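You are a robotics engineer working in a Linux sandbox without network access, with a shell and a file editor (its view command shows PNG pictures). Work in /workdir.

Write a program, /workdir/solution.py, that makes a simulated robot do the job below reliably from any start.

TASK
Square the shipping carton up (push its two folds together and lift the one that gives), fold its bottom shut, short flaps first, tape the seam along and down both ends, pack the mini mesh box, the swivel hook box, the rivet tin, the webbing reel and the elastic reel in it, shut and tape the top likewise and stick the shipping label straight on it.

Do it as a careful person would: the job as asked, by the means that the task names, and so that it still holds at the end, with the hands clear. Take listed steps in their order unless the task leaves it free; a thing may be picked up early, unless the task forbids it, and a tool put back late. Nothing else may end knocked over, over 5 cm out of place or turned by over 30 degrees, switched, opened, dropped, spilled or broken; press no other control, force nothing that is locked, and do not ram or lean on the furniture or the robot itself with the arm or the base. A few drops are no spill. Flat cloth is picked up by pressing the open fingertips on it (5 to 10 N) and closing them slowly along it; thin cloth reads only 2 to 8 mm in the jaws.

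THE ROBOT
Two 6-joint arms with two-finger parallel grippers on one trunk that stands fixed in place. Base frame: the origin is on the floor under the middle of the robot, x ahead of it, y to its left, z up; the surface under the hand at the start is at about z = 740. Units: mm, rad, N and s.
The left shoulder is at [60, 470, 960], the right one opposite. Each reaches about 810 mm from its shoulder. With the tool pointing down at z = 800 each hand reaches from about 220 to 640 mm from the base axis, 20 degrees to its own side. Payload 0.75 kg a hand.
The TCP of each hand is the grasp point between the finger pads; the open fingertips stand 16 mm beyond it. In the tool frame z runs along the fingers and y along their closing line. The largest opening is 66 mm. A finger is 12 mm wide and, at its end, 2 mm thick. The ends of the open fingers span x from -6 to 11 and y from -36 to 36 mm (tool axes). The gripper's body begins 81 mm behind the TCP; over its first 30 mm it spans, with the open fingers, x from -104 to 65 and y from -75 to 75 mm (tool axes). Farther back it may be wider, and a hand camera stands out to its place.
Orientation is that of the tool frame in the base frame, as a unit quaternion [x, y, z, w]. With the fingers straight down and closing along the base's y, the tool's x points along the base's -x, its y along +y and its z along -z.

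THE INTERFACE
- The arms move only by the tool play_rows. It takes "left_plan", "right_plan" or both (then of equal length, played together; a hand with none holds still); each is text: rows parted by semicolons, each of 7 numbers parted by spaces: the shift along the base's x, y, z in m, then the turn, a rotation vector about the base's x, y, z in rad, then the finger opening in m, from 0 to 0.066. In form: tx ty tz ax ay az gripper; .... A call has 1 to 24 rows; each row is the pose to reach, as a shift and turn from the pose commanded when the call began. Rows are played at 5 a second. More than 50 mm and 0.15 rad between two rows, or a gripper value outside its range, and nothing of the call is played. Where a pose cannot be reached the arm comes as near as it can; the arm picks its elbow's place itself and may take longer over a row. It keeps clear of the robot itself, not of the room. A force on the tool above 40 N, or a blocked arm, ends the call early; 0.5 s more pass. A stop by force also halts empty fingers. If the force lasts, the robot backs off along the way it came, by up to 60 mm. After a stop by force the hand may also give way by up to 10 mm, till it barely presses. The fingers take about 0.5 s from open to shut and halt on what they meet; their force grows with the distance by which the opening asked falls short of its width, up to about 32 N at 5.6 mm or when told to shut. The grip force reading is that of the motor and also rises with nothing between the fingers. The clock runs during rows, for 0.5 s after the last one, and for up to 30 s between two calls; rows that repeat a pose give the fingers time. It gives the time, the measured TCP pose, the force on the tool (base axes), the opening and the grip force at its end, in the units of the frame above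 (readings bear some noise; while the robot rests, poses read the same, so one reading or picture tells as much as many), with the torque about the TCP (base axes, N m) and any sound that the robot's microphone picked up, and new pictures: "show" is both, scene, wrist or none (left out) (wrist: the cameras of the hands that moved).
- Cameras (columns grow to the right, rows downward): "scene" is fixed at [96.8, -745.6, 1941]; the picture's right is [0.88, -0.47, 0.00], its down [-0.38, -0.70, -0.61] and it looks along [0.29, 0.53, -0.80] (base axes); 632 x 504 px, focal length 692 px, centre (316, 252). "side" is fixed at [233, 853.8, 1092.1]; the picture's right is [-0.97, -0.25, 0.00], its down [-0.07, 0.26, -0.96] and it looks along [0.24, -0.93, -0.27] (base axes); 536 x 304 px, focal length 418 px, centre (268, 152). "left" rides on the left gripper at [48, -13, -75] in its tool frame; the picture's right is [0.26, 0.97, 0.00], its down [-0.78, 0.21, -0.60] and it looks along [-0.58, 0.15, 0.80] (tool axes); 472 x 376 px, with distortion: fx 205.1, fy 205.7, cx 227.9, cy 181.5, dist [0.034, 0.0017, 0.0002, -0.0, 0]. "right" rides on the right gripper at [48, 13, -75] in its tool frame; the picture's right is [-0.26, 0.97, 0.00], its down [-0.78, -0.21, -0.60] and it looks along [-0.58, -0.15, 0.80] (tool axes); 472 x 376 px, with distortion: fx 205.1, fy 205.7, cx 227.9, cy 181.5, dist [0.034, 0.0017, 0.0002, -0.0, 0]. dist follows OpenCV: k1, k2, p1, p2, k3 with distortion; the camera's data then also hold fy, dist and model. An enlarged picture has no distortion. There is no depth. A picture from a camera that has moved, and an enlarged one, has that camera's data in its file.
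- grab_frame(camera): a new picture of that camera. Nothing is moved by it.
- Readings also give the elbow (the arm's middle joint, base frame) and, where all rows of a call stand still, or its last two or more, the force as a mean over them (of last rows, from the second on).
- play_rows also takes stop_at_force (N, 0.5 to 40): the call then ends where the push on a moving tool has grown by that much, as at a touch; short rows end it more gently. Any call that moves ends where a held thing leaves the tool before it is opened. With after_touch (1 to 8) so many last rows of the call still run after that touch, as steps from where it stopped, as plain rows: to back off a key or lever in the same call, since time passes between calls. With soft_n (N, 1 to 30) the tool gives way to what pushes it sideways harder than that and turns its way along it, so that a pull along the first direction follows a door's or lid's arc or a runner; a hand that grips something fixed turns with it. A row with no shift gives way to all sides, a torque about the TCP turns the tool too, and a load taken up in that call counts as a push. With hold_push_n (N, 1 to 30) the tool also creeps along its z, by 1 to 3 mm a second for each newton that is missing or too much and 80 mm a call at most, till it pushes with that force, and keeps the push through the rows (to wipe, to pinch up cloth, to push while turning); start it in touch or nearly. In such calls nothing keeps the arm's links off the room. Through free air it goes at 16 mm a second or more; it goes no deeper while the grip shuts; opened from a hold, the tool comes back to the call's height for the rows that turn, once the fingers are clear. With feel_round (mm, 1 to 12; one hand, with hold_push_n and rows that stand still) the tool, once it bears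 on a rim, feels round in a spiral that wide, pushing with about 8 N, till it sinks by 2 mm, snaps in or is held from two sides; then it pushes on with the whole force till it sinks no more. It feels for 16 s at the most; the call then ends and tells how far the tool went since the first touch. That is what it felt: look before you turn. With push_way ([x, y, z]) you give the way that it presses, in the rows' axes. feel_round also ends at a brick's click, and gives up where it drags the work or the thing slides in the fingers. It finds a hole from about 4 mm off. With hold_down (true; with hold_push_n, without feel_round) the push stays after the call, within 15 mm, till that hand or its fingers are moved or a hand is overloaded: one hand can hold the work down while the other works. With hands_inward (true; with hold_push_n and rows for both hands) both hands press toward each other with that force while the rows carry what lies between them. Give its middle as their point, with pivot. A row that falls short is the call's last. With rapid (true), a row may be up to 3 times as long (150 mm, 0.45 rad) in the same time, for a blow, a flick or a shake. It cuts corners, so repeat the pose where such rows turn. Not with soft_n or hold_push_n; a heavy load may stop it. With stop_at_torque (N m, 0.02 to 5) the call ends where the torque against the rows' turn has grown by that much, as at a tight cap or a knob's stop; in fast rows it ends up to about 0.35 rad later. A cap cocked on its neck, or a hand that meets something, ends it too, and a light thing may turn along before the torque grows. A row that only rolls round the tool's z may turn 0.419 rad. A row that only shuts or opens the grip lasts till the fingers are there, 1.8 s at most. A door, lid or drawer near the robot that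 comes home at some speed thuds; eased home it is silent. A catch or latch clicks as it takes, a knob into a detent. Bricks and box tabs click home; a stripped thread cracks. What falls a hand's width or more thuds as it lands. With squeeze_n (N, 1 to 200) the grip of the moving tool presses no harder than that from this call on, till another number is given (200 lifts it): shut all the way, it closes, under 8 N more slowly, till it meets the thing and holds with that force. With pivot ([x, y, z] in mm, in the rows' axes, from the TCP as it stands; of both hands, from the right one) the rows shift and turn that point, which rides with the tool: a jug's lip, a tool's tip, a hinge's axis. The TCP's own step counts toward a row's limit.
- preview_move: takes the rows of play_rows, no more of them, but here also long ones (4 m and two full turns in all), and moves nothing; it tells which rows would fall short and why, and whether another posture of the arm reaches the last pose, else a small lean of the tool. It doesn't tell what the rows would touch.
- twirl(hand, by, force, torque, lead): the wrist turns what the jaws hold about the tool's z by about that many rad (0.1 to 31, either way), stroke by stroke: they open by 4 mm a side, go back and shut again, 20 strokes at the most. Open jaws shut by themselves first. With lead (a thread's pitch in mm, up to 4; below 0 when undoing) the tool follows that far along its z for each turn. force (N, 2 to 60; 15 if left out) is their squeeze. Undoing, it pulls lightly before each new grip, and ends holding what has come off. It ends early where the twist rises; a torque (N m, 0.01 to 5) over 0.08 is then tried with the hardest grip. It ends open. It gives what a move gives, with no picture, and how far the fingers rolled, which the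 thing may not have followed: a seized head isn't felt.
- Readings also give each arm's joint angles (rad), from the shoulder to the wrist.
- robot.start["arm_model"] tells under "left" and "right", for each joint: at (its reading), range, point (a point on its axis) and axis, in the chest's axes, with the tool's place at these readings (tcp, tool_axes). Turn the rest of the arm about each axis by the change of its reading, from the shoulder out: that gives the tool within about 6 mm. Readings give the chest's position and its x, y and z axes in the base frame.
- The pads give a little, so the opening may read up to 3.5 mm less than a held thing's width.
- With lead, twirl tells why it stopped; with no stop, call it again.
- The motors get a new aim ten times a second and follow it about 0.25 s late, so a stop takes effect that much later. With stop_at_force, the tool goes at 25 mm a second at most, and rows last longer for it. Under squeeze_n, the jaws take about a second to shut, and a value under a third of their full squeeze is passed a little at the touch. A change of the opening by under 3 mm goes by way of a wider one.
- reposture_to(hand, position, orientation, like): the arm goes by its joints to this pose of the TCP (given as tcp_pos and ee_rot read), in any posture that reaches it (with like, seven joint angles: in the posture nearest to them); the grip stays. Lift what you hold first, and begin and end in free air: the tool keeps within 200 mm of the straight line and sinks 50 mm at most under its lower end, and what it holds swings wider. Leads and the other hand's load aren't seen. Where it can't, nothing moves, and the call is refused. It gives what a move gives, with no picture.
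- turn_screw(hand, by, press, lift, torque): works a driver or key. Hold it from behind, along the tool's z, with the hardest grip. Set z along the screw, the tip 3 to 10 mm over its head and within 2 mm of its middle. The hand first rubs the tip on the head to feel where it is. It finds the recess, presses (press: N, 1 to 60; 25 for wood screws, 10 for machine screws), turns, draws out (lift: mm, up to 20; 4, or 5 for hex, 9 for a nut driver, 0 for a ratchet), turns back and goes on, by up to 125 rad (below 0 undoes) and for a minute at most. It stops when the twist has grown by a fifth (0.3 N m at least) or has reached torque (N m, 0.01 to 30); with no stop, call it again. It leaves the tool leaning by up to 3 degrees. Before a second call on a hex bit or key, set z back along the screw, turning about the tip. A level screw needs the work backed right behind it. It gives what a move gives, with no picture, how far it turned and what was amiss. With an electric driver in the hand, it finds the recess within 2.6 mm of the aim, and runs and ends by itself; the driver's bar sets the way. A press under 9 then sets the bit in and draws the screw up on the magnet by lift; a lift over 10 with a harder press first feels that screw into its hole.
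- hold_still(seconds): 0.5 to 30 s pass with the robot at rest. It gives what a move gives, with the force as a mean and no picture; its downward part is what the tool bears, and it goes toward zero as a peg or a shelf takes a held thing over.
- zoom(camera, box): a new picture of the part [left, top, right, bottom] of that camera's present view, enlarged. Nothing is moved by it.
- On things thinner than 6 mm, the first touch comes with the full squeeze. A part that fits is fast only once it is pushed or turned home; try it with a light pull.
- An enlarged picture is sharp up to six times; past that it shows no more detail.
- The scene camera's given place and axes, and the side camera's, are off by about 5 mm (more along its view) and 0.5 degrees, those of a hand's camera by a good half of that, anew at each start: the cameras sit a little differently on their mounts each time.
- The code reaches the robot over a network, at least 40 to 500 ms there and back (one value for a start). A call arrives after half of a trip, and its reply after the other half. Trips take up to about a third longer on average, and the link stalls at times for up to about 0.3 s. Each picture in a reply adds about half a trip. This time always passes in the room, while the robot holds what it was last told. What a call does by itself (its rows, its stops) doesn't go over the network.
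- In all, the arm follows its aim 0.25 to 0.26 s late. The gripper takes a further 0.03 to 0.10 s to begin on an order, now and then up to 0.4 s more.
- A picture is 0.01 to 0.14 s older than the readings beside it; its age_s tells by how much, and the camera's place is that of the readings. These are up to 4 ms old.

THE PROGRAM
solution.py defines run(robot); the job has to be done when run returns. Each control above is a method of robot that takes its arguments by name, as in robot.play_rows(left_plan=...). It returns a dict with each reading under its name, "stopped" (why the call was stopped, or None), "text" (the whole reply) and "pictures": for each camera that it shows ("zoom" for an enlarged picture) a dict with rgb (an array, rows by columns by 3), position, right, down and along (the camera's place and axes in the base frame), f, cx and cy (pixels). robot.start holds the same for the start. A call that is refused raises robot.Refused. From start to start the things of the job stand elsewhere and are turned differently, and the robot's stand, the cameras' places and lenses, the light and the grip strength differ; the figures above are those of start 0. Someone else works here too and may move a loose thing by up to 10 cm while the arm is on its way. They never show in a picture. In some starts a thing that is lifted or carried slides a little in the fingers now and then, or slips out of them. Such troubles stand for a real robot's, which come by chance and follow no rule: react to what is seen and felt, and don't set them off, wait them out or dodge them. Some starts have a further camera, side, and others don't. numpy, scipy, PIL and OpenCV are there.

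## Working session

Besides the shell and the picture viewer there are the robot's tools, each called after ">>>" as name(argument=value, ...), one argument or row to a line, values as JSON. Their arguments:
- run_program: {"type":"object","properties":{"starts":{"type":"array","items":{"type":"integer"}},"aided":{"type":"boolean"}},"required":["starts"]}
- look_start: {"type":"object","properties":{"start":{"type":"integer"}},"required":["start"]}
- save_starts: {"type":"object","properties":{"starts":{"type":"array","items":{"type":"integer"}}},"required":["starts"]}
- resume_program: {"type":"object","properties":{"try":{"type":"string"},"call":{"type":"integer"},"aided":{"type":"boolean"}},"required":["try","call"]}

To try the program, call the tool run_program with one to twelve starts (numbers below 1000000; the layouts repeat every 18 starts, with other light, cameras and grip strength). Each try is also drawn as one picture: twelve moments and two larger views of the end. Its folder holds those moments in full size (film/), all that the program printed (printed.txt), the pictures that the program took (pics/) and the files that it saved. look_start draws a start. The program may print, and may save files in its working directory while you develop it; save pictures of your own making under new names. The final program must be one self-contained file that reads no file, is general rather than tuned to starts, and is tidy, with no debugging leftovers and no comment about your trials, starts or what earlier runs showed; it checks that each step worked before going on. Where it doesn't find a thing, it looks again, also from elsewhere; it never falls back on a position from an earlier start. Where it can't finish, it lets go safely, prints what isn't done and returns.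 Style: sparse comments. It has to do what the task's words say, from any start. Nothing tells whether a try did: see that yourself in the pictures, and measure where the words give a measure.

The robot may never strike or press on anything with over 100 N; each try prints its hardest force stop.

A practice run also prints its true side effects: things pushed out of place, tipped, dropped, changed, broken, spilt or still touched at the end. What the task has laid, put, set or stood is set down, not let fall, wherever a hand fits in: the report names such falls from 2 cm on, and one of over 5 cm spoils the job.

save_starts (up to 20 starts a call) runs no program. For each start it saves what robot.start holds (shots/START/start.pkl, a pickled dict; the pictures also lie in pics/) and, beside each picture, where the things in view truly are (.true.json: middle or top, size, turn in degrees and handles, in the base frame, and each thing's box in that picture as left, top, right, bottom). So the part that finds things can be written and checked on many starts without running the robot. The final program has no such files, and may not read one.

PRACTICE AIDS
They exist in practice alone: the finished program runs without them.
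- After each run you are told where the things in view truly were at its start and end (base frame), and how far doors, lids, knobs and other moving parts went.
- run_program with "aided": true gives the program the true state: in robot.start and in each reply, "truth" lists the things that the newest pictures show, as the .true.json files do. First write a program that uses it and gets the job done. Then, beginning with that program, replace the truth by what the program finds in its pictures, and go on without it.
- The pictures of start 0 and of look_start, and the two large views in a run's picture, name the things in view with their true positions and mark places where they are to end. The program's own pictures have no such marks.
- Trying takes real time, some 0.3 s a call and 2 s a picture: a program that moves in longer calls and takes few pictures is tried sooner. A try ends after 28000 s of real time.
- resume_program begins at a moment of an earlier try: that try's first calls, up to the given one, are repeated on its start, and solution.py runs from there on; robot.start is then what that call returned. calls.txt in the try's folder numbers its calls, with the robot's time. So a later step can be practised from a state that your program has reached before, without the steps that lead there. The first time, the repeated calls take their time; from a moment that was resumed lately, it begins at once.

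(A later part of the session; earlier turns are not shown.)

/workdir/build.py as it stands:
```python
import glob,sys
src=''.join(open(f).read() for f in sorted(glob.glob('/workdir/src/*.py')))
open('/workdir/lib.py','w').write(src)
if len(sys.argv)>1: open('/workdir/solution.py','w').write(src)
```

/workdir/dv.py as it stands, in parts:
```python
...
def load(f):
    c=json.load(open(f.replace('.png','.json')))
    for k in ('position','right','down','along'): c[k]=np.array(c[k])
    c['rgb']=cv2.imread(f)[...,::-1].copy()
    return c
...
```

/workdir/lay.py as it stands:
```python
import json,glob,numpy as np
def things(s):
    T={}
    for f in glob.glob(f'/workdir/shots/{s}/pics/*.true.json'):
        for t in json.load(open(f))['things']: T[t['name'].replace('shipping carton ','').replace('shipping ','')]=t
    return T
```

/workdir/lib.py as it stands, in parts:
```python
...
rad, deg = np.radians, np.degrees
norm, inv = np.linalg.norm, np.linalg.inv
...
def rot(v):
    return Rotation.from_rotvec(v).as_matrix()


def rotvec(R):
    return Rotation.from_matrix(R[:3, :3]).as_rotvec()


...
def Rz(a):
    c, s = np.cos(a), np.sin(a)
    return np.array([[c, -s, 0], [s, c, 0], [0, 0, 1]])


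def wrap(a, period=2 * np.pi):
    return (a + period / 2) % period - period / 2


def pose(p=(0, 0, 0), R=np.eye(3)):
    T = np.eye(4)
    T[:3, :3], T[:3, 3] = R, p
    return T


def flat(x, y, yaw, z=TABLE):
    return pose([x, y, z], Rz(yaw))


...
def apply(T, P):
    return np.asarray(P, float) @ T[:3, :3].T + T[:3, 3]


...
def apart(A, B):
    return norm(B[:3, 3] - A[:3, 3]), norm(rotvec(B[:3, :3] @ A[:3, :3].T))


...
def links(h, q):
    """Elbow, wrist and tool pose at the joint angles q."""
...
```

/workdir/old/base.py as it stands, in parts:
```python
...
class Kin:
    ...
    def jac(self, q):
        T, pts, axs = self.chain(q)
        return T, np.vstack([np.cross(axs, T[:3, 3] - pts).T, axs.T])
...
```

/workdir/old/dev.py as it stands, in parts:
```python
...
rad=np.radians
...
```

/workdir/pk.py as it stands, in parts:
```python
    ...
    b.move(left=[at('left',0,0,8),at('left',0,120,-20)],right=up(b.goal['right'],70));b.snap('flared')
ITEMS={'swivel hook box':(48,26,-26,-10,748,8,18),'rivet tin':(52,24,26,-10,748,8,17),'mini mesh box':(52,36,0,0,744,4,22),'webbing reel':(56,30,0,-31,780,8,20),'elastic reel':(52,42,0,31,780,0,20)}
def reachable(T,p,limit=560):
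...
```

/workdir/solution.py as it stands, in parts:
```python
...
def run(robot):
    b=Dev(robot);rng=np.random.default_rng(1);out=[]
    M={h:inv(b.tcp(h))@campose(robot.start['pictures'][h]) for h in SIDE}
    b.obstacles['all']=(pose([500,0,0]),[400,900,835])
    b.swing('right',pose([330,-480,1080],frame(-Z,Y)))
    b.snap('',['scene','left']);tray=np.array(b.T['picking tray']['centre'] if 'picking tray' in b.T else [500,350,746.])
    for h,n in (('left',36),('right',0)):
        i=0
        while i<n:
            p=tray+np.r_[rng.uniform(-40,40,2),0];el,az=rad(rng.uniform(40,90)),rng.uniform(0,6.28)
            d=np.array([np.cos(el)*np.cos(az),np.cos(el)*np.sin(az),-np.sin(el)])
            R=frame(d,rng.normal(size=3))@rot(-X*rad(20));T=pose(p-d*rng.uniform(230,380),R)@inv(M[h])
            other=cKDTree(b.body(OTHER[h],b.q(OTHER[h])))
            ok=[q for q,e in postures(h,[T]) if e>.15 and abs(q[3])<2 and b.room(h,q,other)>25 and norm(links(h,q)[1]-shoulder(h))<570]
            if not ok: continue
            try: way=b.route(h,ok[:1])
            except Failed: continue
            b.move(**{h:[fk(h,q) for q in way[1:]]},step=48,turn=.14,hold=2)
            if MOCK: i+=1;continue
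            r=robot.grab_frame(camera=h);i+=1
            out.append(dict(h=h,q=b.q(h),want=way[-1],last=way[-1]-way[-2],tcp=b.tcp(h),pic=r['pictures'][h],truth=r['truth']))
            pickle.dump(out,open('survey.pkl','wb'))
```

View /workdir/v/a.png

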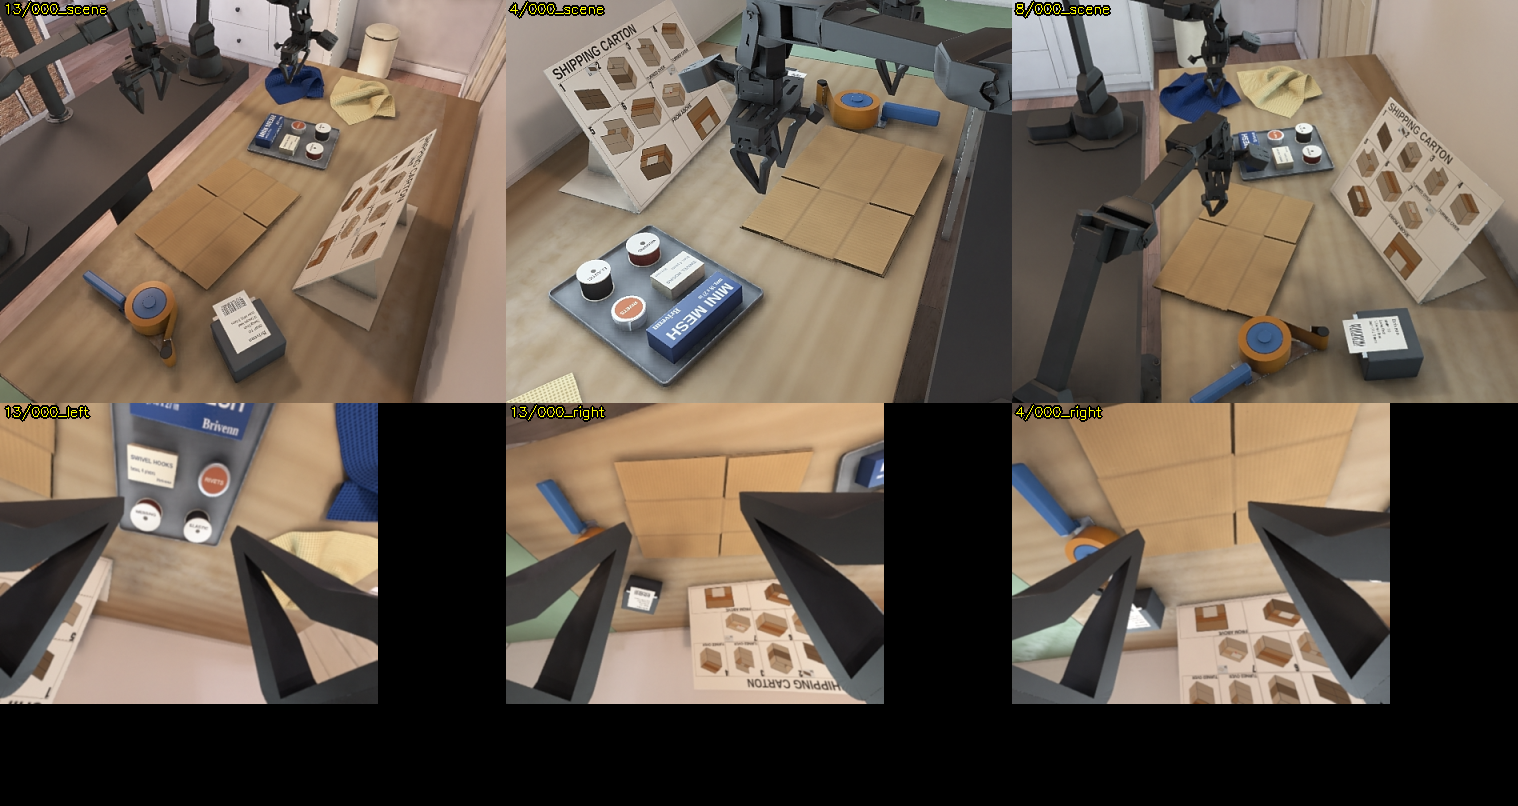

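```bash
cd /workdir; python3 - <<'E'
import pickle,cv2,numpy as np
D=pickle.load(open('runs/077_start4/survey.pkl','rb'))
print({k:(v if k!='rgb' else v.shape) for k,v in D[0]['pic'].items()})
ims=[cv2.cvtColor(o['pic']['rgb'],cv2.COLOR_RGB2BGR) for o in D[:12]]
cv2.imwrite('v/a.png',np.vstack([np.hstack(ims[i*4:i*4+4]) for i in range(3)]))
for s in (0,4,8,13):
    st=pickle.load(open(f'shots/{s}/start.pkl','rb'))
    print(s,{k:{a:(np.round(b,3).tolist() if a not in('rgb','model') else getattr(b,'shape',b)) for a,b in v.items() if a in('rgb','f','fy','cx','cy','dist')} for k,v in st['pictures'].items()})
print(st['arm_model']['left'])
E
```

```text
{'position': array([411.7, 408.6, 960.4]), 'right': array([-0.6142,  0.4347, -0.6587]), 'down': array([0.2092, 0.8945, 0.3952]), 'along': array([ 0.7609,  0.1048, -0.6404]), 'f': 205.1, 'cx': 227.9, 'cy': 181.5, 'fy': 205.7, 'dist': array([ 0.034 ,  0.0017,  0.0002, -0.    ,  0.    ]), 'model': 'radial', 'age_s': 0.126, 'rgb': (376, 472, 3)}
0 {'scene': {'f': 692.4, 'cx': 316.0, 'cy': 252.0, 'rgb': (504, 632, 3)}, 'right': {'f': 205.1, 'cx': 227.9, 'cy': 181.5, 'fy': 205.7, 'dist': [0.034, 0.002, 0.0, -0.0, 0.0], 'rgb': (376, 472, 3)}, 'left': {'f': 205.1, 'cx': 227.9, 'cy': 181.5, 'fy': 205.7, 'dist': [0.034, 0.002, 0.0, -0.0, 0.0], 'rgb': (376, 472, 3)}, 'side': {'f': 417.6, 'cx': 268.0, 'cy': 152.0, 'rgb': (304, 536, 3)}}
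4 {'scene': {'f': 692.4, 'cx': 316.0, 'cy': 252.0, 'rgb': (504, 632, 3)}, 'right': {'f': 205.1, 'cx': 227.9, 'cy': 181.5, 'fy': 205.7, 'dist': [0.034, 0.002, 0.0, -0.0, 0.0], 'rgb': (376, 472, 3)}, 'left': {'f': 205.1, 'cx': 227.9, 'cy': 181.5, 'fy': 205.7, 'dist': [0.034, 0.002, 0.0, -0.0, 0.0], 'rgb': (376, 472, 3)}, 'side': {'f': 417.6, 'cx': 268.0, 'cy': 152.0, 'rgb': (304, 536, 3)}}
8 {'scene': {'f': 692.4, 'cx': 316.0, 'cy': 252.0, 'rgb': (504, 632, 3)}, 'right': {'f': 205.1, 'cx': 227.9, 'cy': 181.5, 'fy': 205.7, 'dist': [0.034, 0.002, 0.0, -0.0, 0.0], 'rgb': (376, 472, 3)}, 'left': {'f': 205.1, 'cx': 227.9, 'cy': 181.5, 'fy': 205.7, 'dist': [0.034, 0.002, 0.0, -0.0, 0.0], 'rgb': (376, 472, 3)}, 'side': {'f': 417.6, 'cx': 268.0, 'cy': 152.0, 'rgb': (304, 536, 3)}}
13 {'scene': {'f': 452.1, 'cx': 316.0, 'cy': 252.0, 'rgb': (504, 632, 3)}, 'right': {'f': 205.1, 'cx': 227.9, 'cy': 181.5, 'fy': 205.7, 'dist': [0.034, 0.002, 0.0, -0.0, 0.0], 'rgb': (376, 472, 3)}, 'left': {'f': 205.1, 'cx': 227.9, 'cy': 181.5, 'fy': 205.7, 'dist': [0.034, 0.002, 0.0, -0.0, 0.0], 'rgb': (376, 472, 3)}, 'side': {'f': 407.5, 'cx': 268.0, 'cy': 152.0, 'rgb': (304, 536, 3)}}
{'at': [0.25639, 0.25604, 0.0, 1.50255, -0.00105, 1.39853, 0.25447], 'range': [[-3.05433, 3.05433], [-1.81514, 1.22173], [0.0, 0.0], [0.03491, 3.10669], [-3.05433, 3.05433], [-1.8326, 2.19911], [-3.05433, 3.05433]], 'point': [[60.0, 470.0, -48.1], [60.0, 470.0, 0.0], [60.0, 470.0, 0.0], [189.2, 436.1, 275.1], [379.3, 386.3, 237.8], [474.3, 361.4, 219.1], [472.8, 361.9, 114.4]], 'axis': [[0.0, 0.0, -1.0], [0.2535, 0.9673, 0.0], [0.0, 0.0, 0.0], [0.2535, 0.9673, 0.0], [-0.9503, 0.2491, 0.1867], [0.2537, 0.9673, 0.001], [0.0148, -0.0049, 0.9999]], 'slides': [False, False, False, False, False, False, False], 'tcp': [471.4,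 362.4, 19.4], 'tool_axes': [[-0.9999, 0.0013, 0.014], [0.0013, 1.0, 0.0048], [-0.014, 0.0049, -0.9999]]}
```

View /workdir/v/a.png

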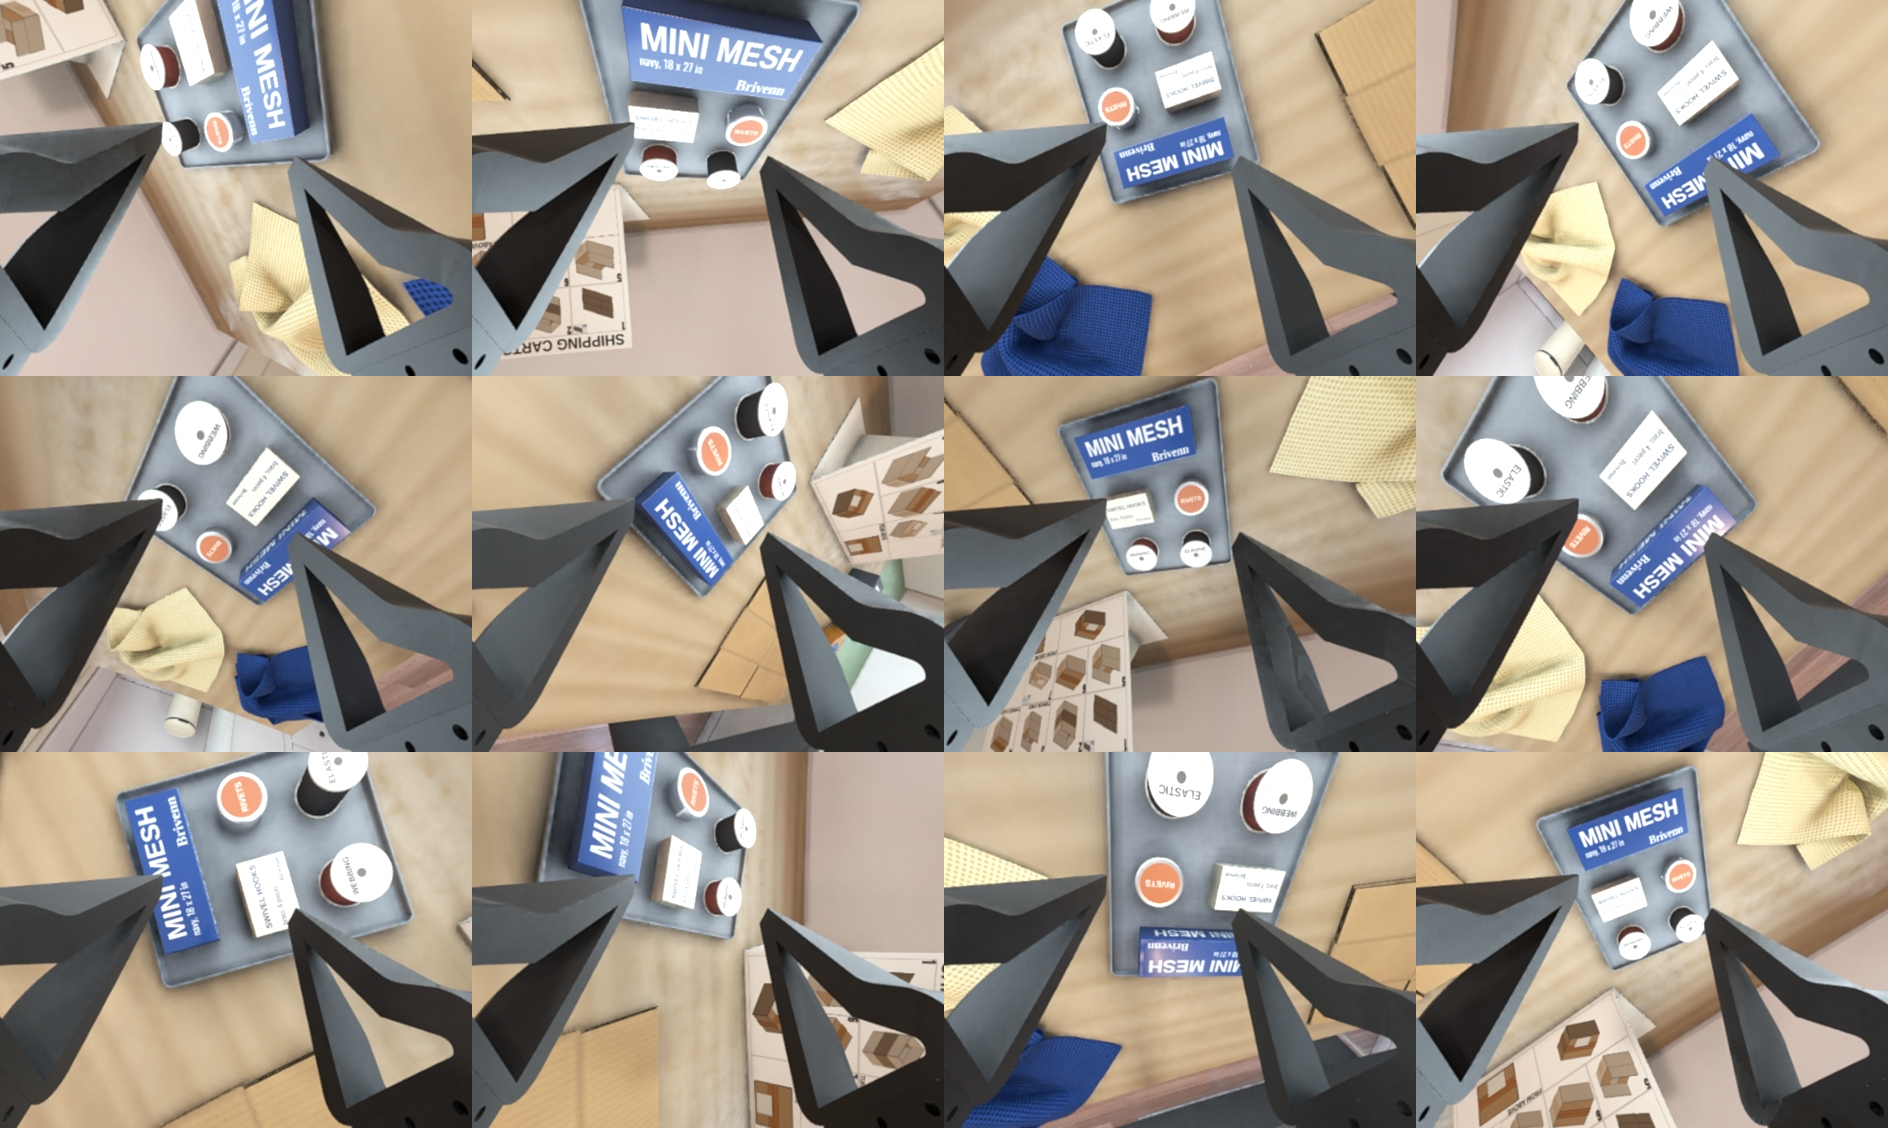

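```bash
cd /workdir; cat > cal.py <<'E'
import pickle,itertools,sys
from dev import *
from scipy.ndimage import map_coordinates
def campose(c): return pose(c['position'],np.column_stack([c['right'],c['down'],c['along']]))
def delta(v): return pose(v[:3],rot(v[3:]))
def project(c,C,P):
    d=(P-C[:3,3])@C[:3,:3];x=d[...,:2]/np.maximum(d[...,2:],1)
    if 'dist' in c: r=np.minimum((x*x).sum(-1,keepdims=True),4);x=x*(1+c['dist'][0]*r+c['dist'][1]*r*r)
    return x*[c['f'],c.get('fy',c['f'])]+[c['cx']-.5,c['cy']-.5]
def rect(l,w,z,n=14):
    c=np.array([[-l,-w],[l,-w],[l,w],[-l,w],[-l,-w]])/2;o=[]
    for a,b in zip(c,c[1:]):
        p=np.linspace(a+(b-a)*.08,b-(b-a)*.08,2+int(norm(b-a)/n));o+=[[np.r_[p[i],z],np.r_[p[i+1],z]] for i in range(len(p)-1)]
    return np.array(o)
def ring(r,z,n=14):
    a=np.linspace(0,2*np.pi,n+1);p=np.c_[r*np.cos(a),r*np.sin(a),a*0+z]*[1.017,1.017,1];return np.stack([p[:-1],p[1:]],1)
def model(truth):
    E=[]
    for t in truth:
        n=t['name']
        if 'size' not in t or 'centre' not in t or 'carton' in n: continue
        T=pose(t['centre'],Rz(rad(t['yaw'])));s=t['size']
        if 'box' in n: E.append(apply(T,rect(s[0],s[1],s[2]/2)))
        elif 'reel' in n or 'tin' in n: E.append(apply(T,ring(s[0]/2,s[2]/2)))
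    return E
def sample(im,uv): 
    s=uv.shape[:-1];u=uv.reshape(-1,2).astype(np.float32);n=len(u);u=np.vstack([u,np.zeros((-n%1000,2),np.float32)]).reshape(-1,1000,2)
    o=cv2.remap(im,u,None,cv2.INTER_LINEAR);return o.reshape(-1,*o.shape[2:])[:n].reshape(*s,*o.shape[2:])
FM={'left':[[(0,135),(165,118),(165,140),(50,340),(0,376)],[(285,165),(298,150),(472,250),(472,376),(330,376)]]}
def fit(c,C,E,show=None):
    lab=cv2.GaussianBlur(cv2.cvtColor(c['rgb'].astype(np.float32)/255,cv2.COLOR_RGB2LAB),(0,0),.7)
    gx,gy=[cv2.Sobel(lab,-1,*d,scale=1/8) for d in ((1,0),(0,1))]
    free=np.ones(lab.shape[:2],np.uint8)
    for p in FM['left']: cv2.fillPoly(free,[np.array(p)],0)
    free=cv2.erode(free,np.ones((7,7)),borderValue=0).astype(np.float32)
    maps=[]
    for a in np.arange(8)*np.pi/8:
        s=np.maximum(norm(gx*np.cos(a)+gy*np.sin(a),axis=2)-.7*norm(gy*np.cos(a)-gx*np.sin(a),axis=2),0);maps.append(cv2.GaussianBlur(cv2.dilate(s/(s+5),np.ones((3,3))),(0,0),1.2)*free+.15*(1-free))
    maps=np.array(maps);best=(-1,)
    for rz in rad(np.arange(-6,7,2)):
      for dz in (-10,0,10):
        C1=C@delta([0,0,dz,0,0,rz]);uv=project(c,C1,E);d=uv[:,1]-uv[:,0];o=np.round(np.arctan2(d[:,0],-d[:,1])/np.pi*8).astype(int)%8
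        g=np.stack(np.meshgrid(*[np.arange(-30,31,2.5)]*2),-1).reshape(-1,2);m=uv.mean(1);x=(m-[c['cx'],c['cy']])/c['f']
        p=np.round(m+g[:,None]+x*(g@x.T)[...,None]).astype(int)
        s=maps[o,np.clip(p[...,1],0,375),np.clip(p[...,0],0,471)].mean(1);i=s.argmax()
        if s[i]>best[0]: best=s[i],C1@delta([0,0,0,g[i,1]/c['f'],-g[i,0]/c['f'],0])
    C=best[1]
    for R in (5,4,3,2,1.5,1.5):
        uv=project(c,C,E);d=uv[:,1]-uv[:,0];n=np.c_[-d[:,1],d[:,0]]/norm(d,axis=1)[:,None];off=np.arange(-R-1,R+1.01,.25)
        p=uv[:,0,None,None]+np.linspace(.1,.9,5)[:,None,None]*d[:,None,None]+off[:,None]*n[:,None,None]
        g=norm((sample(gx,p)*n[:,0,None,None,None]+sample(gy,p)*n[:,1,None,None,None]).mean(1),axis=2)
        i=(g*np.exp(-.5*(off/R/1.5)**2)).argmax(1);e=np.array([(lambda w:(w@off)/w.sum())(np.maximum(g[k]-.7*g[k,i[k]],0)*(abs(off-off[i[k]])<1.6)+1e-9) for k in range(len(g))])
        s=g[np.arange(len(g)),i];ok=(sample(free,uv.mean(1))>.9)&(s>2)
        m=uv.mean(1);f=lambda v:(((project(c,C@delta(v),E).mean(1)-m)*n).sum(1)-e)[ok]*np.sqrt(s/(s+8))[ok]
        r=least_squares(f,np.zeros(6),x_scale=[1,1,1,.004,.004,.004],loss='cauchy',f_scale=R/5);C=C@delta(r.x)
    if show is not None:
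        im=cv2.resize(c['rgb'][...,::-1],None,fx=2,fy=2,interpolation=cv2.INTER_CUBIC)
        for a in project(c,C,E)[ok]: cv2.line(im,*[tuple(((x+.5)*2*8-4).astype(int).tolist()) for x in a],(0,255,0),1,cv2.LINE_AA,3)
        show.append(im[:500])
    return C,np.median(np.abs(r.fun)),ok.sum(),r.jac.T@r.jac
if __name__=='__main__':
    out={};show=[]
    for s in (13,4,8):
        D=pickle.load(open(f'runs/077_start{s}/survey.pkl','rb'));out[s]=[]
        for k,o in enumerate(D):
            E=model(o['truth'])
            if len(E)<4: continue
            C,e,n,I=fit(o['pic'],campose(o['pic']),np.vstack(E),show if k<2 else None)
            out[s].append(dict(q=o['q'],last=o['last'],want=o['want'],tcp=o['tcp'],C0=campose(o['pic']),C=C,e=e,n=n,I=I))
        print(s,len(out[s]),np.array([o['e'] for o in out[s]]).round(2).tolist())
        for o in out[s][:6]:
            T=o['C']@inv(o['C0'])@o['tcp'];print('  ',o['n'],T[:3,3]-o['tcp'][:3,3],deg(rotvec(T@inv(o['tcp']))),np.sqrt(np.diag(inv(o['I'])))[:3]*.3)
    pickle.dump(out,open('state/cal.pkl','wb'));cv2.imwrite('v/a.png',np.vstack([np.hstack(show[i*2:i*2+2]) for i in range(2)]))
E
time python3 cal.py
```

```text
13 36 [0.2, 0.14, 0.2, 0.16, 0.17, 0.1, 0.13, 0.21, 0.14, 0.18, 0.11, 0.17, 0.15, 0.2, 0.17, 0.11, 0.16, 0.42, 0.16, 0.11, 0.17, 0.15, 0.15, 0.17, 0.15, 0.21, 0.16, 0.22, 0.16, 0.16, 0.12, 0.13, 0.18, 0.17, 0.13, 0.16]
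   67 [-0.2 10.1 -1.2] [ 0.  -0.8  4.8] [1.6 1.3 1.4]
   71 [-1.6 -6.7 -3.3] [-1.6 -1.5  2.7] [1.8 1.3 0.5]
   82 [ 1.5 -5.9 -5.2] [-2.8 -0.8  2.1] [1.8 2.5 1. ]
   86 [-2.4 -0.9 -1. ] [-0.9 -2.   3.5] [2.1 1.6 0.8]
   84 [ 0.5 -3.4  1.8] [-3.4 -1.3  2.8] [0.9 0.6 0.3]
   86 [ 1.3 -1.5  4. ] [-2.7 -1.   3.3] [1.7 1.3 0.8]
4 36 [0.14, 0.2, 0.16, 0.17, 0.17, 0.16, 0.11, 0.21, 0.19, 0.18, 0.32, 0.17, 0.15, 0.2, 0.12, 0.21, 0.21, 0.23, 0.26, 0.14, 0.18, 0.26, 0.11, 0.18, 0.12, 0.16, 0.21, 0.19, 0.18, 0.19, 0.15, 0.16, 0.19, 0.21, 0.18, 0.13]
   76 [-2.  -6.5 -1.8] [ 0.3  0.2 -1.4] [1.2 1.4 1.1]
   89 [-1.2  0.9 -0.5] [ 0.7  0.1 -0.4] [1.1 0.7 0.3]
   84 [4.7 1.8 3.3] [-0.3  1.5 -0.8] [1.8 1.2 0.7]
   81 [5.8 0.  2.4] [ 0.2  1.6 -0.3] [1.9 1.3 0.4]
   76 [ 0.3 -2.5 -1.2] [1.5 0.3 0.2] [1.8 1.3 0.4]
   92 [ 0.4 -4.2  0.2] [ 0.7  0.4 -1. ] [1.1 1.2 0.9]
8 36 [0.12, 0.19, 0.16, 0.13, 0.1, 0.15, 0.28, 0.12, 0.14, 0.2, 0.14, 0.13, 0.21, 0.17, 0.16, 0.12, 0.13, 0.42, 0.12, 0.28, 0.31, 0.15, 0.13, 0.19, 0.11, 0.22, 0.14, 0.11, 0.12, 0.13, 0.11, 0.19, 0.22, 0.14, 0.14, 0.21]
   77 [ 1.6 -8.8 -2.9] [ 2.1  0.4 -4.3] [0.9 0.8 0.6]
   85 [-2.4 -4.1 -1.6] [ 3.5  0.4 -2. ] [1.9 2.3 0.8]
   78 [-6.  -5.6 -7.4] [ 3.3 -0.1 -3. ] [2.9 2.5 1.3]
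   85 [ 4.9 -3.1 -2.3] [ 3.2  0.9 -3.5] [0.9 0.6 0.2]
   82 [ 0.6 -2.7 -6.1] [ 3.   0.8 -3.7] [1.4 1.6 0.9]
   81 [ 2.3  0.6 -4.2] [ 3.2  0.7 -3.4] [1.2 1.1 0.5]
real	0m16.863s
user	0m16.455s
sys	0m0.582s
```

View /workdir/v/a.png

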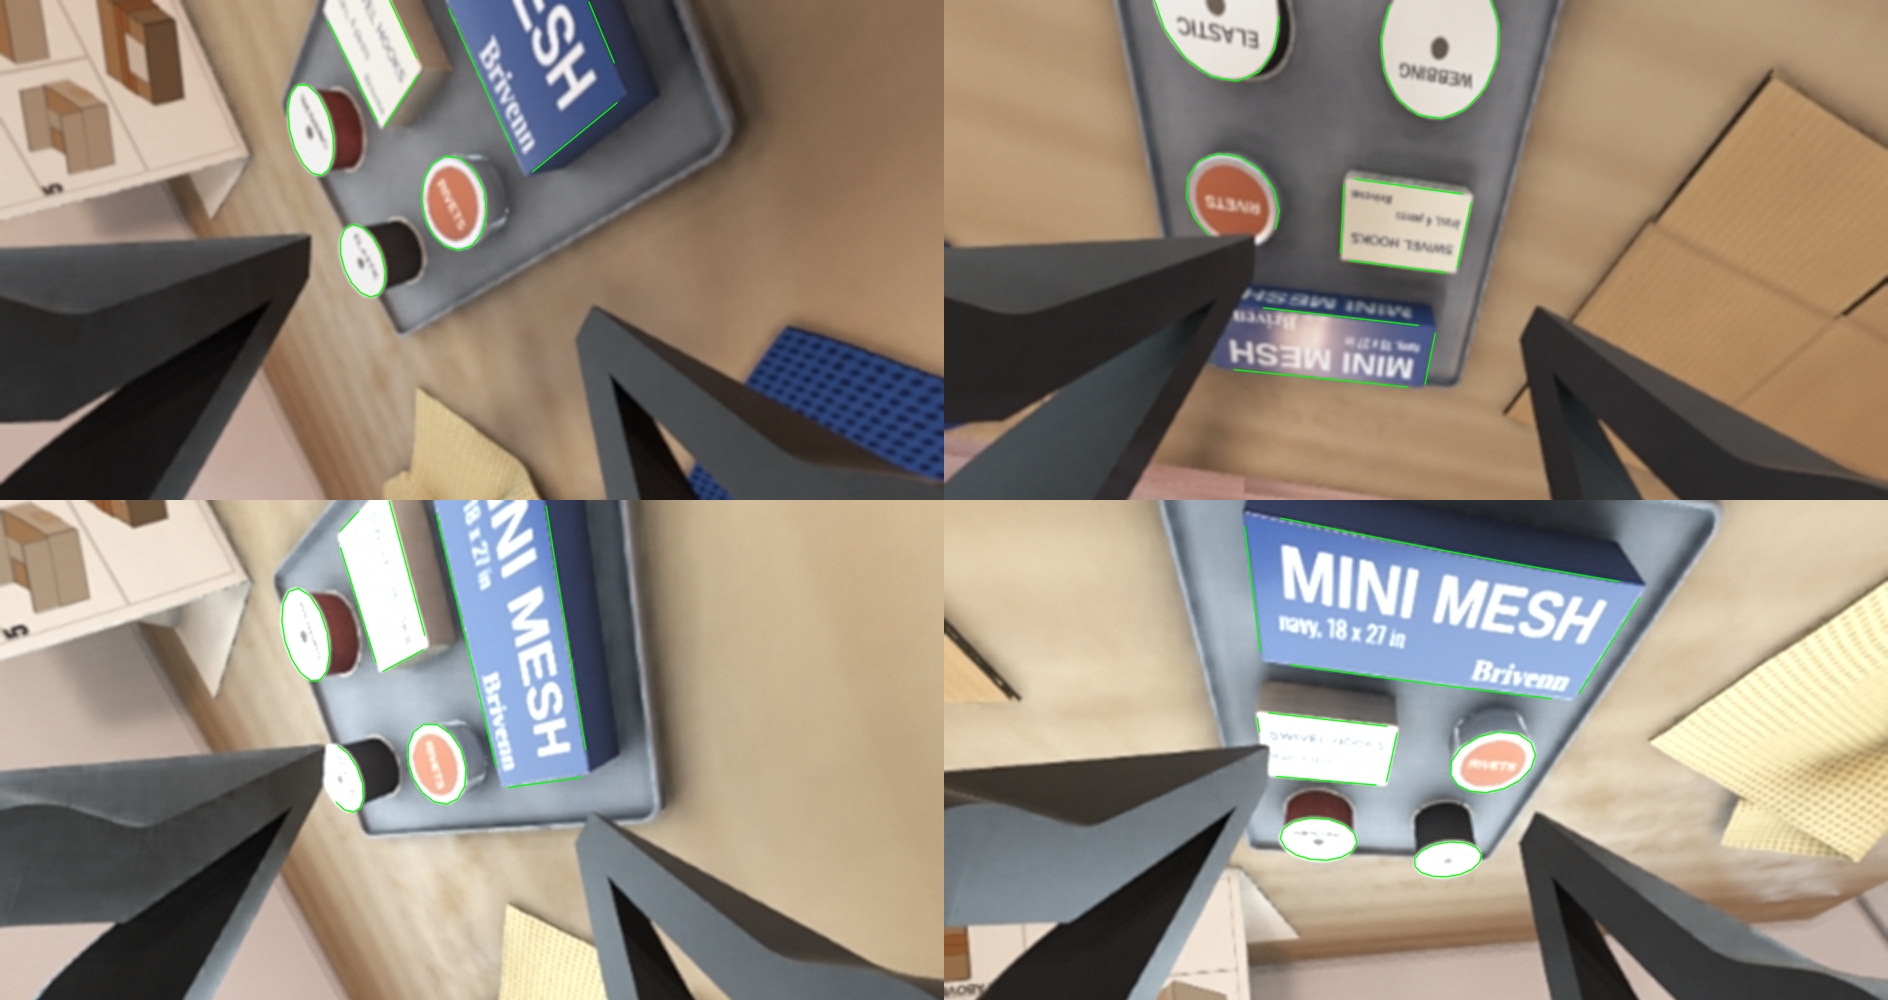

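```bash
cd /workdir; cat > cal2.py <<'E'
from cal import *
np.set_printoptions(precision=2)
out=pickle.load(open('state/cal.pkl','rb'))
def gravity(h,q):
    e,w,T=links(h,q);tau=np.zeros(6)
    for j in range(6):
        e2,w2,T2=links(h,q+1e-5*np.eye(6)[j]);U=lambda e,w,T:8*e[2]*.6+7*(e[2]+w[2])/2+9*apply(T,[-12,0,-110])[2]
        tau[j]=-(U(e2,w2,T2)-U(e,w,T))/1e-5/1000
    return tau
def undelta(T): return np.r_[T[:3,3],rotvec(T)]
for s,D in out.items():
    D=[o for o in D if o['e']<.25]
    for o in D: o['g']=gravity('left',o['q']);o['L']=np.linalg.cholesky(inv(inv(o['I'])*.09+np.diag(np.r_[[.5]*3,[.001]*3]**2)));o['M']=inv(o['tcp'])@o['C0']
    print(s,'fk vs tcp',np.max([apart(fk('left',o['q']),o['tcp']) for o in D],0),'mount spread',np.std([o['M'][:3,3] for o in D],0))
    for name,terms in (('none',[]),('off',['1']),('off+g',['1','g']),('off+sg',['1','sg']),('off+last',['1','l']),('off+q',['1','q']),('off+g+sg+l',['1','g','sg','l']),('off+sin',['1','sin','cos'])):
        F=lambda o:np.array([{'1':np.ones(6),'g':o['g'],'sg':np.tanh(o['g']/.05),'l':np.sign(o['last']),'q':o['q'],'sin':np.sin(o['q']),'cos':np.cos(o['q'])}[t] for t in terms]).reshape(-1,6)
        def res(v,raw=False):
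            r=[]
            for o in D:
                T=o['tcp']@inv(fk('left',o['q']))@fk('left',o['q']+(F(o)*v[6:].reshape(-1,6)).sum(0));C=T@o['M']@delta(v[:6])
                r.append(undelta(inv(o['C']@inv(o['M'])@pose([0,0,16]))@C@inv(o['M'])@pose([0,0,16])) if raw else o['L'].T@undelta(inv(o['C'])@C))
            return np.array(r) if raw else np.r_[np.ravel(r),v[:3]/3,v[3:6]/.006,v[6:]/.04]
        r=least_squares(res,np.zeros(6+6*len(terms)),x_scale='jac',loss='soft_l1',f_scale=2);e=res(r.x,True)
        print(' ',name,'chi %.2f'%np.sqrt((r.fun**2).mean()),'tip rms',np.sqrt((e[:,:3]**2).mean(0)),deg(np.sqrt((e[:,3:]**2).mean(0))))
        if name in('off','off+g+sg+l'): print('     mount',r.x[:3],deg(r.x[3:6]),*['%s %s'%(t,deg(x)) for t,x in zip(terms,r.x[6:].reshape(-1,6))],sep='\n      ')
E
time python3 cal2.py
```

```text
13 fk vs tcp [1.09 0.  ] mount spread [0.24 0.19 0.16]
  none chi 11.00 tip rms [5.18 3.86 1.99] [1.6  2.15 0.5 ]
  off chi 2.18 tip rms [2.22 1.63 1.33] [0.44 0.44 0.34]
     mount
      [0.99 2.72 0.91]
      [ 0.1  -0.26 -0.31]
      1 [-0.33 -0.35  0.96  1.68 -2.41  2.08]
  off+g chi 1.32 tip rms [1.8  1.44 0.89] [0.36 0.45 0.21]
  off+sg chi 1.95 tip rms [2.08 1.43 1.58] [0.38 0.44 0.23]
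  off+last chi 1.86 tip rms [1.91 1.39 1.2 ] [0.45 0.41 0.28]
  off+q chi 1.39 tip rms [1.45 1.31 0.87] [0.36 0.43 0.28]
  off+g+sg+l chi 1.26 tip rms [1.76 1.39 0.88] [0.37 0.45 0.2 ]
     mount
      [1.18 1.66 2.09]
      [ 0.06 -0.24 -0.26]
      1 [-0.35 -0.88  0.23  1.68 -2.54  2.05]
      g [0.   0.15 0.24 1.07 0.02 0.23]
      sg [-0.   -0.88  0.23  0.01  0.04  0.08]
      l [ 0.    0.03  0.01 -0.    0.05 -0.04]
  off+sin chi 1.33 tip rms [1.47 1.29 0.86] [0.37 0.43 0.27]
4 fk vs tcp [1.48 0.  ] mount spread [0.24 0.22 0.12]
  none chi 4.49 tip rms [2.33 3.13 2.15] [1.14 0.94 0.47]
  off chi 1.37 tip rms [1.76 2.79 1.31] [0.75 0.49 0.27]
     mount
      [-0.26 -1.37 -2.25]
      [-0.11  0.1   0.07]
      1 [ 0.39  0.68 -0.88 -1.12  0.99  0.49]
  off+g chi 1.33 tip rms [1.73 2.72 1.26] [0.74 0.49 0.28]
  off+sg chi 1.35 tip rms [1.77 2.76 1.31] [0.75 0.49 0.27]
  off+last chi 1.35 tip rms [1.76 2.76 1.29] [0.75 0.49 0.27]
  off+q chi 1.28 tip rms [1.69 2.58 1.24] [0.73 0.49 0.25]
  off+g+sg+l chi 1.28 tip rms [1.77 2.67 1.22] [0.74 0.48 0.27]
     mount
      [-0.29 -1.11 -2.53]
      [-0.08  0.12  0.07]
      1 [ 0.38  0.47 -0.35 -1.1   1.02  0.47]
      g [ 0.   -0.02 -0.08  0.11  0.07 -1.02]
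      sg [-0.    0.47 -0.35 -0.06  0.03  0.07]
      l [-0.02  0.03  0.03 -0.01  0.03  0.01]
  off+sin chi 1.25 tip rms [1.69 2.54 1.23] [0.72 0.48 0.25]
8 fk vs tcp [1.37 0.  ] mount spread [0.28 0.29 0.18]
  none chi 8.80 tip rms [3.69 3.52 2.84] [1.64 2.32 0.82]
  off chi 1.34 tip rms [2.88 1.51 1.07] [0.38 0.95 0.37]
     mount
      [-0.97  0.23  5.26]
      [ 0.11 -0.03  0.04]
      1 [ 0.89  0.41 -0.67 -2.35  1.18 -1.58]
  off+g chi 1.23 tip rms [2.91 1.47 0.89] [0.39 0.94 0.36]
  off+sg chi 1.30 tip rms [2.86 1.47 1.09] [0.39 0.94 0.35]
  off+last chi 1.29 tip rms [2.92 1.45 1.05] [0.39 0.94 0.36]
  off+q chi 1.21 tip rms [2.96 1.39 0.9 ] [0.39 0.95 0.37]
  off+g+sg+l chi 1.17 tip rms [2.93 1.45 0.89] [0.4  0.94 0.34]
     mount
      [-0.81  0.77  4.77]
      [ 0.14 -0.06  0.01]
      1 [ 0.88  0.47 -0.1  -2.32  1.26 -1.62]
      g [-0.   -0.05 -0.18 -0.15 -0.05 -0.76]
      sg [ 0.    0.47 -0.1  -0.04  0.02  0.15]
      l [-0.02 -0.   -0.01 -0.   -0.02 -0.03]
  off+sin chi 1.19 tip rms [2.96 1.37 0.91] [0.39 0.95 0.36]
real	0m24.153s
user	0m24.279s
sys	0m0.024s
```

```bash
cd /workdir
cat plan.py; python3 plan.py; python3 - <<'E'
from lay import *
from lib import *
for s in range(18):
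    T=things(s);t=T['picking tray'];F=flat(*t['centre'][:2],rad(t['yaw']))
    o=f"{s:2d} tray {t['centre'][:2]} {t['yaw']:.0f} "
    for n in ('mini mesh box','swivel hook box','rivet tin','webbing reel','elastic reel'):
        if n in T: o+=str(apply(inv(F),T[n]['centre'])[:2].round().astype(int).tolist())+('%d'%wrap(T[n]['yaw']-t['yaw'],360) if 'box' in n else '')
    print(o.replace('.0',''))
E
```

```text
from lib import *
from lay import things
def draw(s,k=.42):
    t={n.replace('shipping ',''):v for n,v in things(s).items()}
    im=np.full((int(560*k),int(1100*k),3),255,np.uint8)
    P=lambda p:(int((560-p[1])*k),int((760-p[0])*k))
    def rect(T,x0,x1,y0,y1,c):cv2.polylines(im,[np.array([P(apply(T,[x,y,0])) for x,y in((x0,y0),(x1,y0),(x1,y1),(x0,y1))])],True,c,1,cv2.LINE_AA)
    F=lambda n:flat(*t[n]['centre'][:2],rad(t[n]['yaw']))
    C=F('carton');rect(C,-120,290,-136,136,(0,90,160));rect(C,-120,120,-50,50,(0,90,160))
    for n in t:
        if 'carton' in n or 'gun' in n or 'size' not in t[n] or 'centre' not in t[n]:continue
        a,b=np.array(t[n]['size'][:2])/2;rect(F(n),-a,a,-b,b,(90,90,90))
    g=[n for n in t if 'gun' in n]
    if g:
        G=F(g[0])@pose([141.5,-50.5,0]);cv2.circle(im,P(apply(G,[-108,58,0])),int(55*k),(0,120,255));cv2.circle(im,P(G[:3,3]),int(12*k),(0,0,0));rect(G,-295,-174,22,45,(255,0,0))
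    cv2.line(im,P([225,560]),P([225,-560]),(200,200,200));cv2.putText(im,str(s),(2,14),0,.5,(0,0,255))
    return im
if __name__=='__main__':
    cv2.imwrite('v/a.png',np.vstack([np.hstack([draw(3*r+c) for c in range(3)]) for r in range(6)]))
 0 tray [512, 266] -106 [-1, 90]0[-45, 5]0[57, 6][-50, -82][50, -81]
 1 tray [654, 347] -78 [0, 90]0[-45, 5]0[56, 5][-49, -82][50, -81]Traceback (most recent call last):
  File "<stdin>", line 4, in <module>
KeyError: 'picking tray'
```

```bash
cd /workdir; python3 - <<'E'
from lay import *
from lib import *
for s in list(range(19))+[31,34,49]:
    T=things(s);t=[v for n,v in T.items() if 'tray' in n]
    if not t: print(s,list(T)[:9]);continue
    t=t[0];F=flat(*t['centre'][:2],rad(t['yaw']))
    o=f"{s:2d} {t['name']} {t['centre'][:2]} {t['yaw']:.0f} "
    for n in ('mini mesh box','swivel hook box','rivet tin','webbing reel','elastic reel'):
        if n in T: o+=str(apply(inv(F),T[n]['centre'])[:2].round().astype(int).tolist())+('%d'%wrap(T[n]['yaw']-t['yaw'],360) if 'box' in n else '')
    print(o.replace('.0',''))
E
ls shots/2/pics
```

```text
 0 picking tray [512, 266] -106 [-1, 90]0[-45, 5]0[57, 6][-50, -82][50, -81]
 1 picking tray [654, 347] -78 [0, 90]0[-45, 5]0[56, 5][-49, -82][50, -81]
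2 ['carton', 'mini mesh box', 'inside', 'swivel hook box', 'rivet tin', 'webbing reel', 'elastic reel', 'label', 'back bottom flap']
3 ['carton', 'mini mesh box', 'inside', 'swivel hook box', 'rivet tin', 'webbing reel', 'elastic reel', 'label', 'back bottom flap']
4 ['carton', 'mini mesh box', 'inside', 'swivel hook box', 'rivet tin', 'webbing reel', 'elastic reel', 'label', 'back bottom flap']
 5 picking tray [558, 245] -86 [0, 90]0[-45, 5]0[57, 5][-50, -82][50, -83]
 6 picking tray [561, 344] -87 [0, 90]0[-45, 4]0[57, 5][-49, -83][51, -82]
 7 picking tray [464, 367] 80 [0, 89]0[-45, 5]0[57, 5][-50, -82][50, -83]
8 ['carton', 'mini mesh box', 'inside', 'swivel hook box', 'rivet tin', 'webbing reel', 'elastic reel', 'label', 'back wall']
 9 picking tray [433, 323] -92 [1, 90]0[-45, 5]0[57, 5][-50, -81][50, -82]
10 ['carton', 'mini mesh box', 'inside', 'swivel hook box', 'rivet tin', 'webbing reel', 'elastic reel', 'label', 'navy mesh sample']
11 ['carton', 'mini mesh box', 'inside', 'swivel hook box', 'rivet tin', 'webbing reel', 'elastic reel', 'label', 'back bottom flap']
12 ['carton', 'mini mesh box', 'inside', 'swivel hook box', 'rivet tin', 'webbing reel', 'elastic reel', 'label', 'back bottom flap']
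13 picking tray [496, 354] 97 [0, 91]0[-45, 5]0[57, 5][-50, -81][49, -82]
14 picking tray [592, 347] -102 [0, 89]0[-45, 5]0[57, 4][-51, -82][49, -83]
15 ['carton', 'mini mesh box', 'inside', 'swivel hook box', 'rivet tin', 'webbing reel', 'elastic reel', 'label', 'back bottom flap']
16 picking tray [521, 240] -2 [0, 90]0[-45, 4]0[57, 5][-50, -82][50, -82]
17 picking tray [361, 310] 13 [0, 90]0[-45, 5]0[57, 5][-50, -82][50, -82]
18 ['carton', 'mini mesh box', 'inside', 'swivel hook box', 'rivet tin', 'webbing reel', 'elastic reel', 'label', 'front bottom flap']
31 ['carton', 'mini mesh box', 'inside', 'swivel hook box', 'rivet tin', 'webbing reel', 'elastic reel', 'label', 'back bottom flap']
34 picking tray [521, 240] -2 [0, 90]0[-45, 5]0[57, 5][-50, -82][50, -81]
49 picking tray [496, 354] 97 [0, 91]0[-45, 5]0[57, 5][-50, -81][49, -82]
000_left.json
000_left.png
000_left.true.json
000_right.json
000_right.png
000_right.true.json
000_scene.json
000_scene.png
000_scene.true.json
000_side.json
000_side.png
000_side.true.json
```

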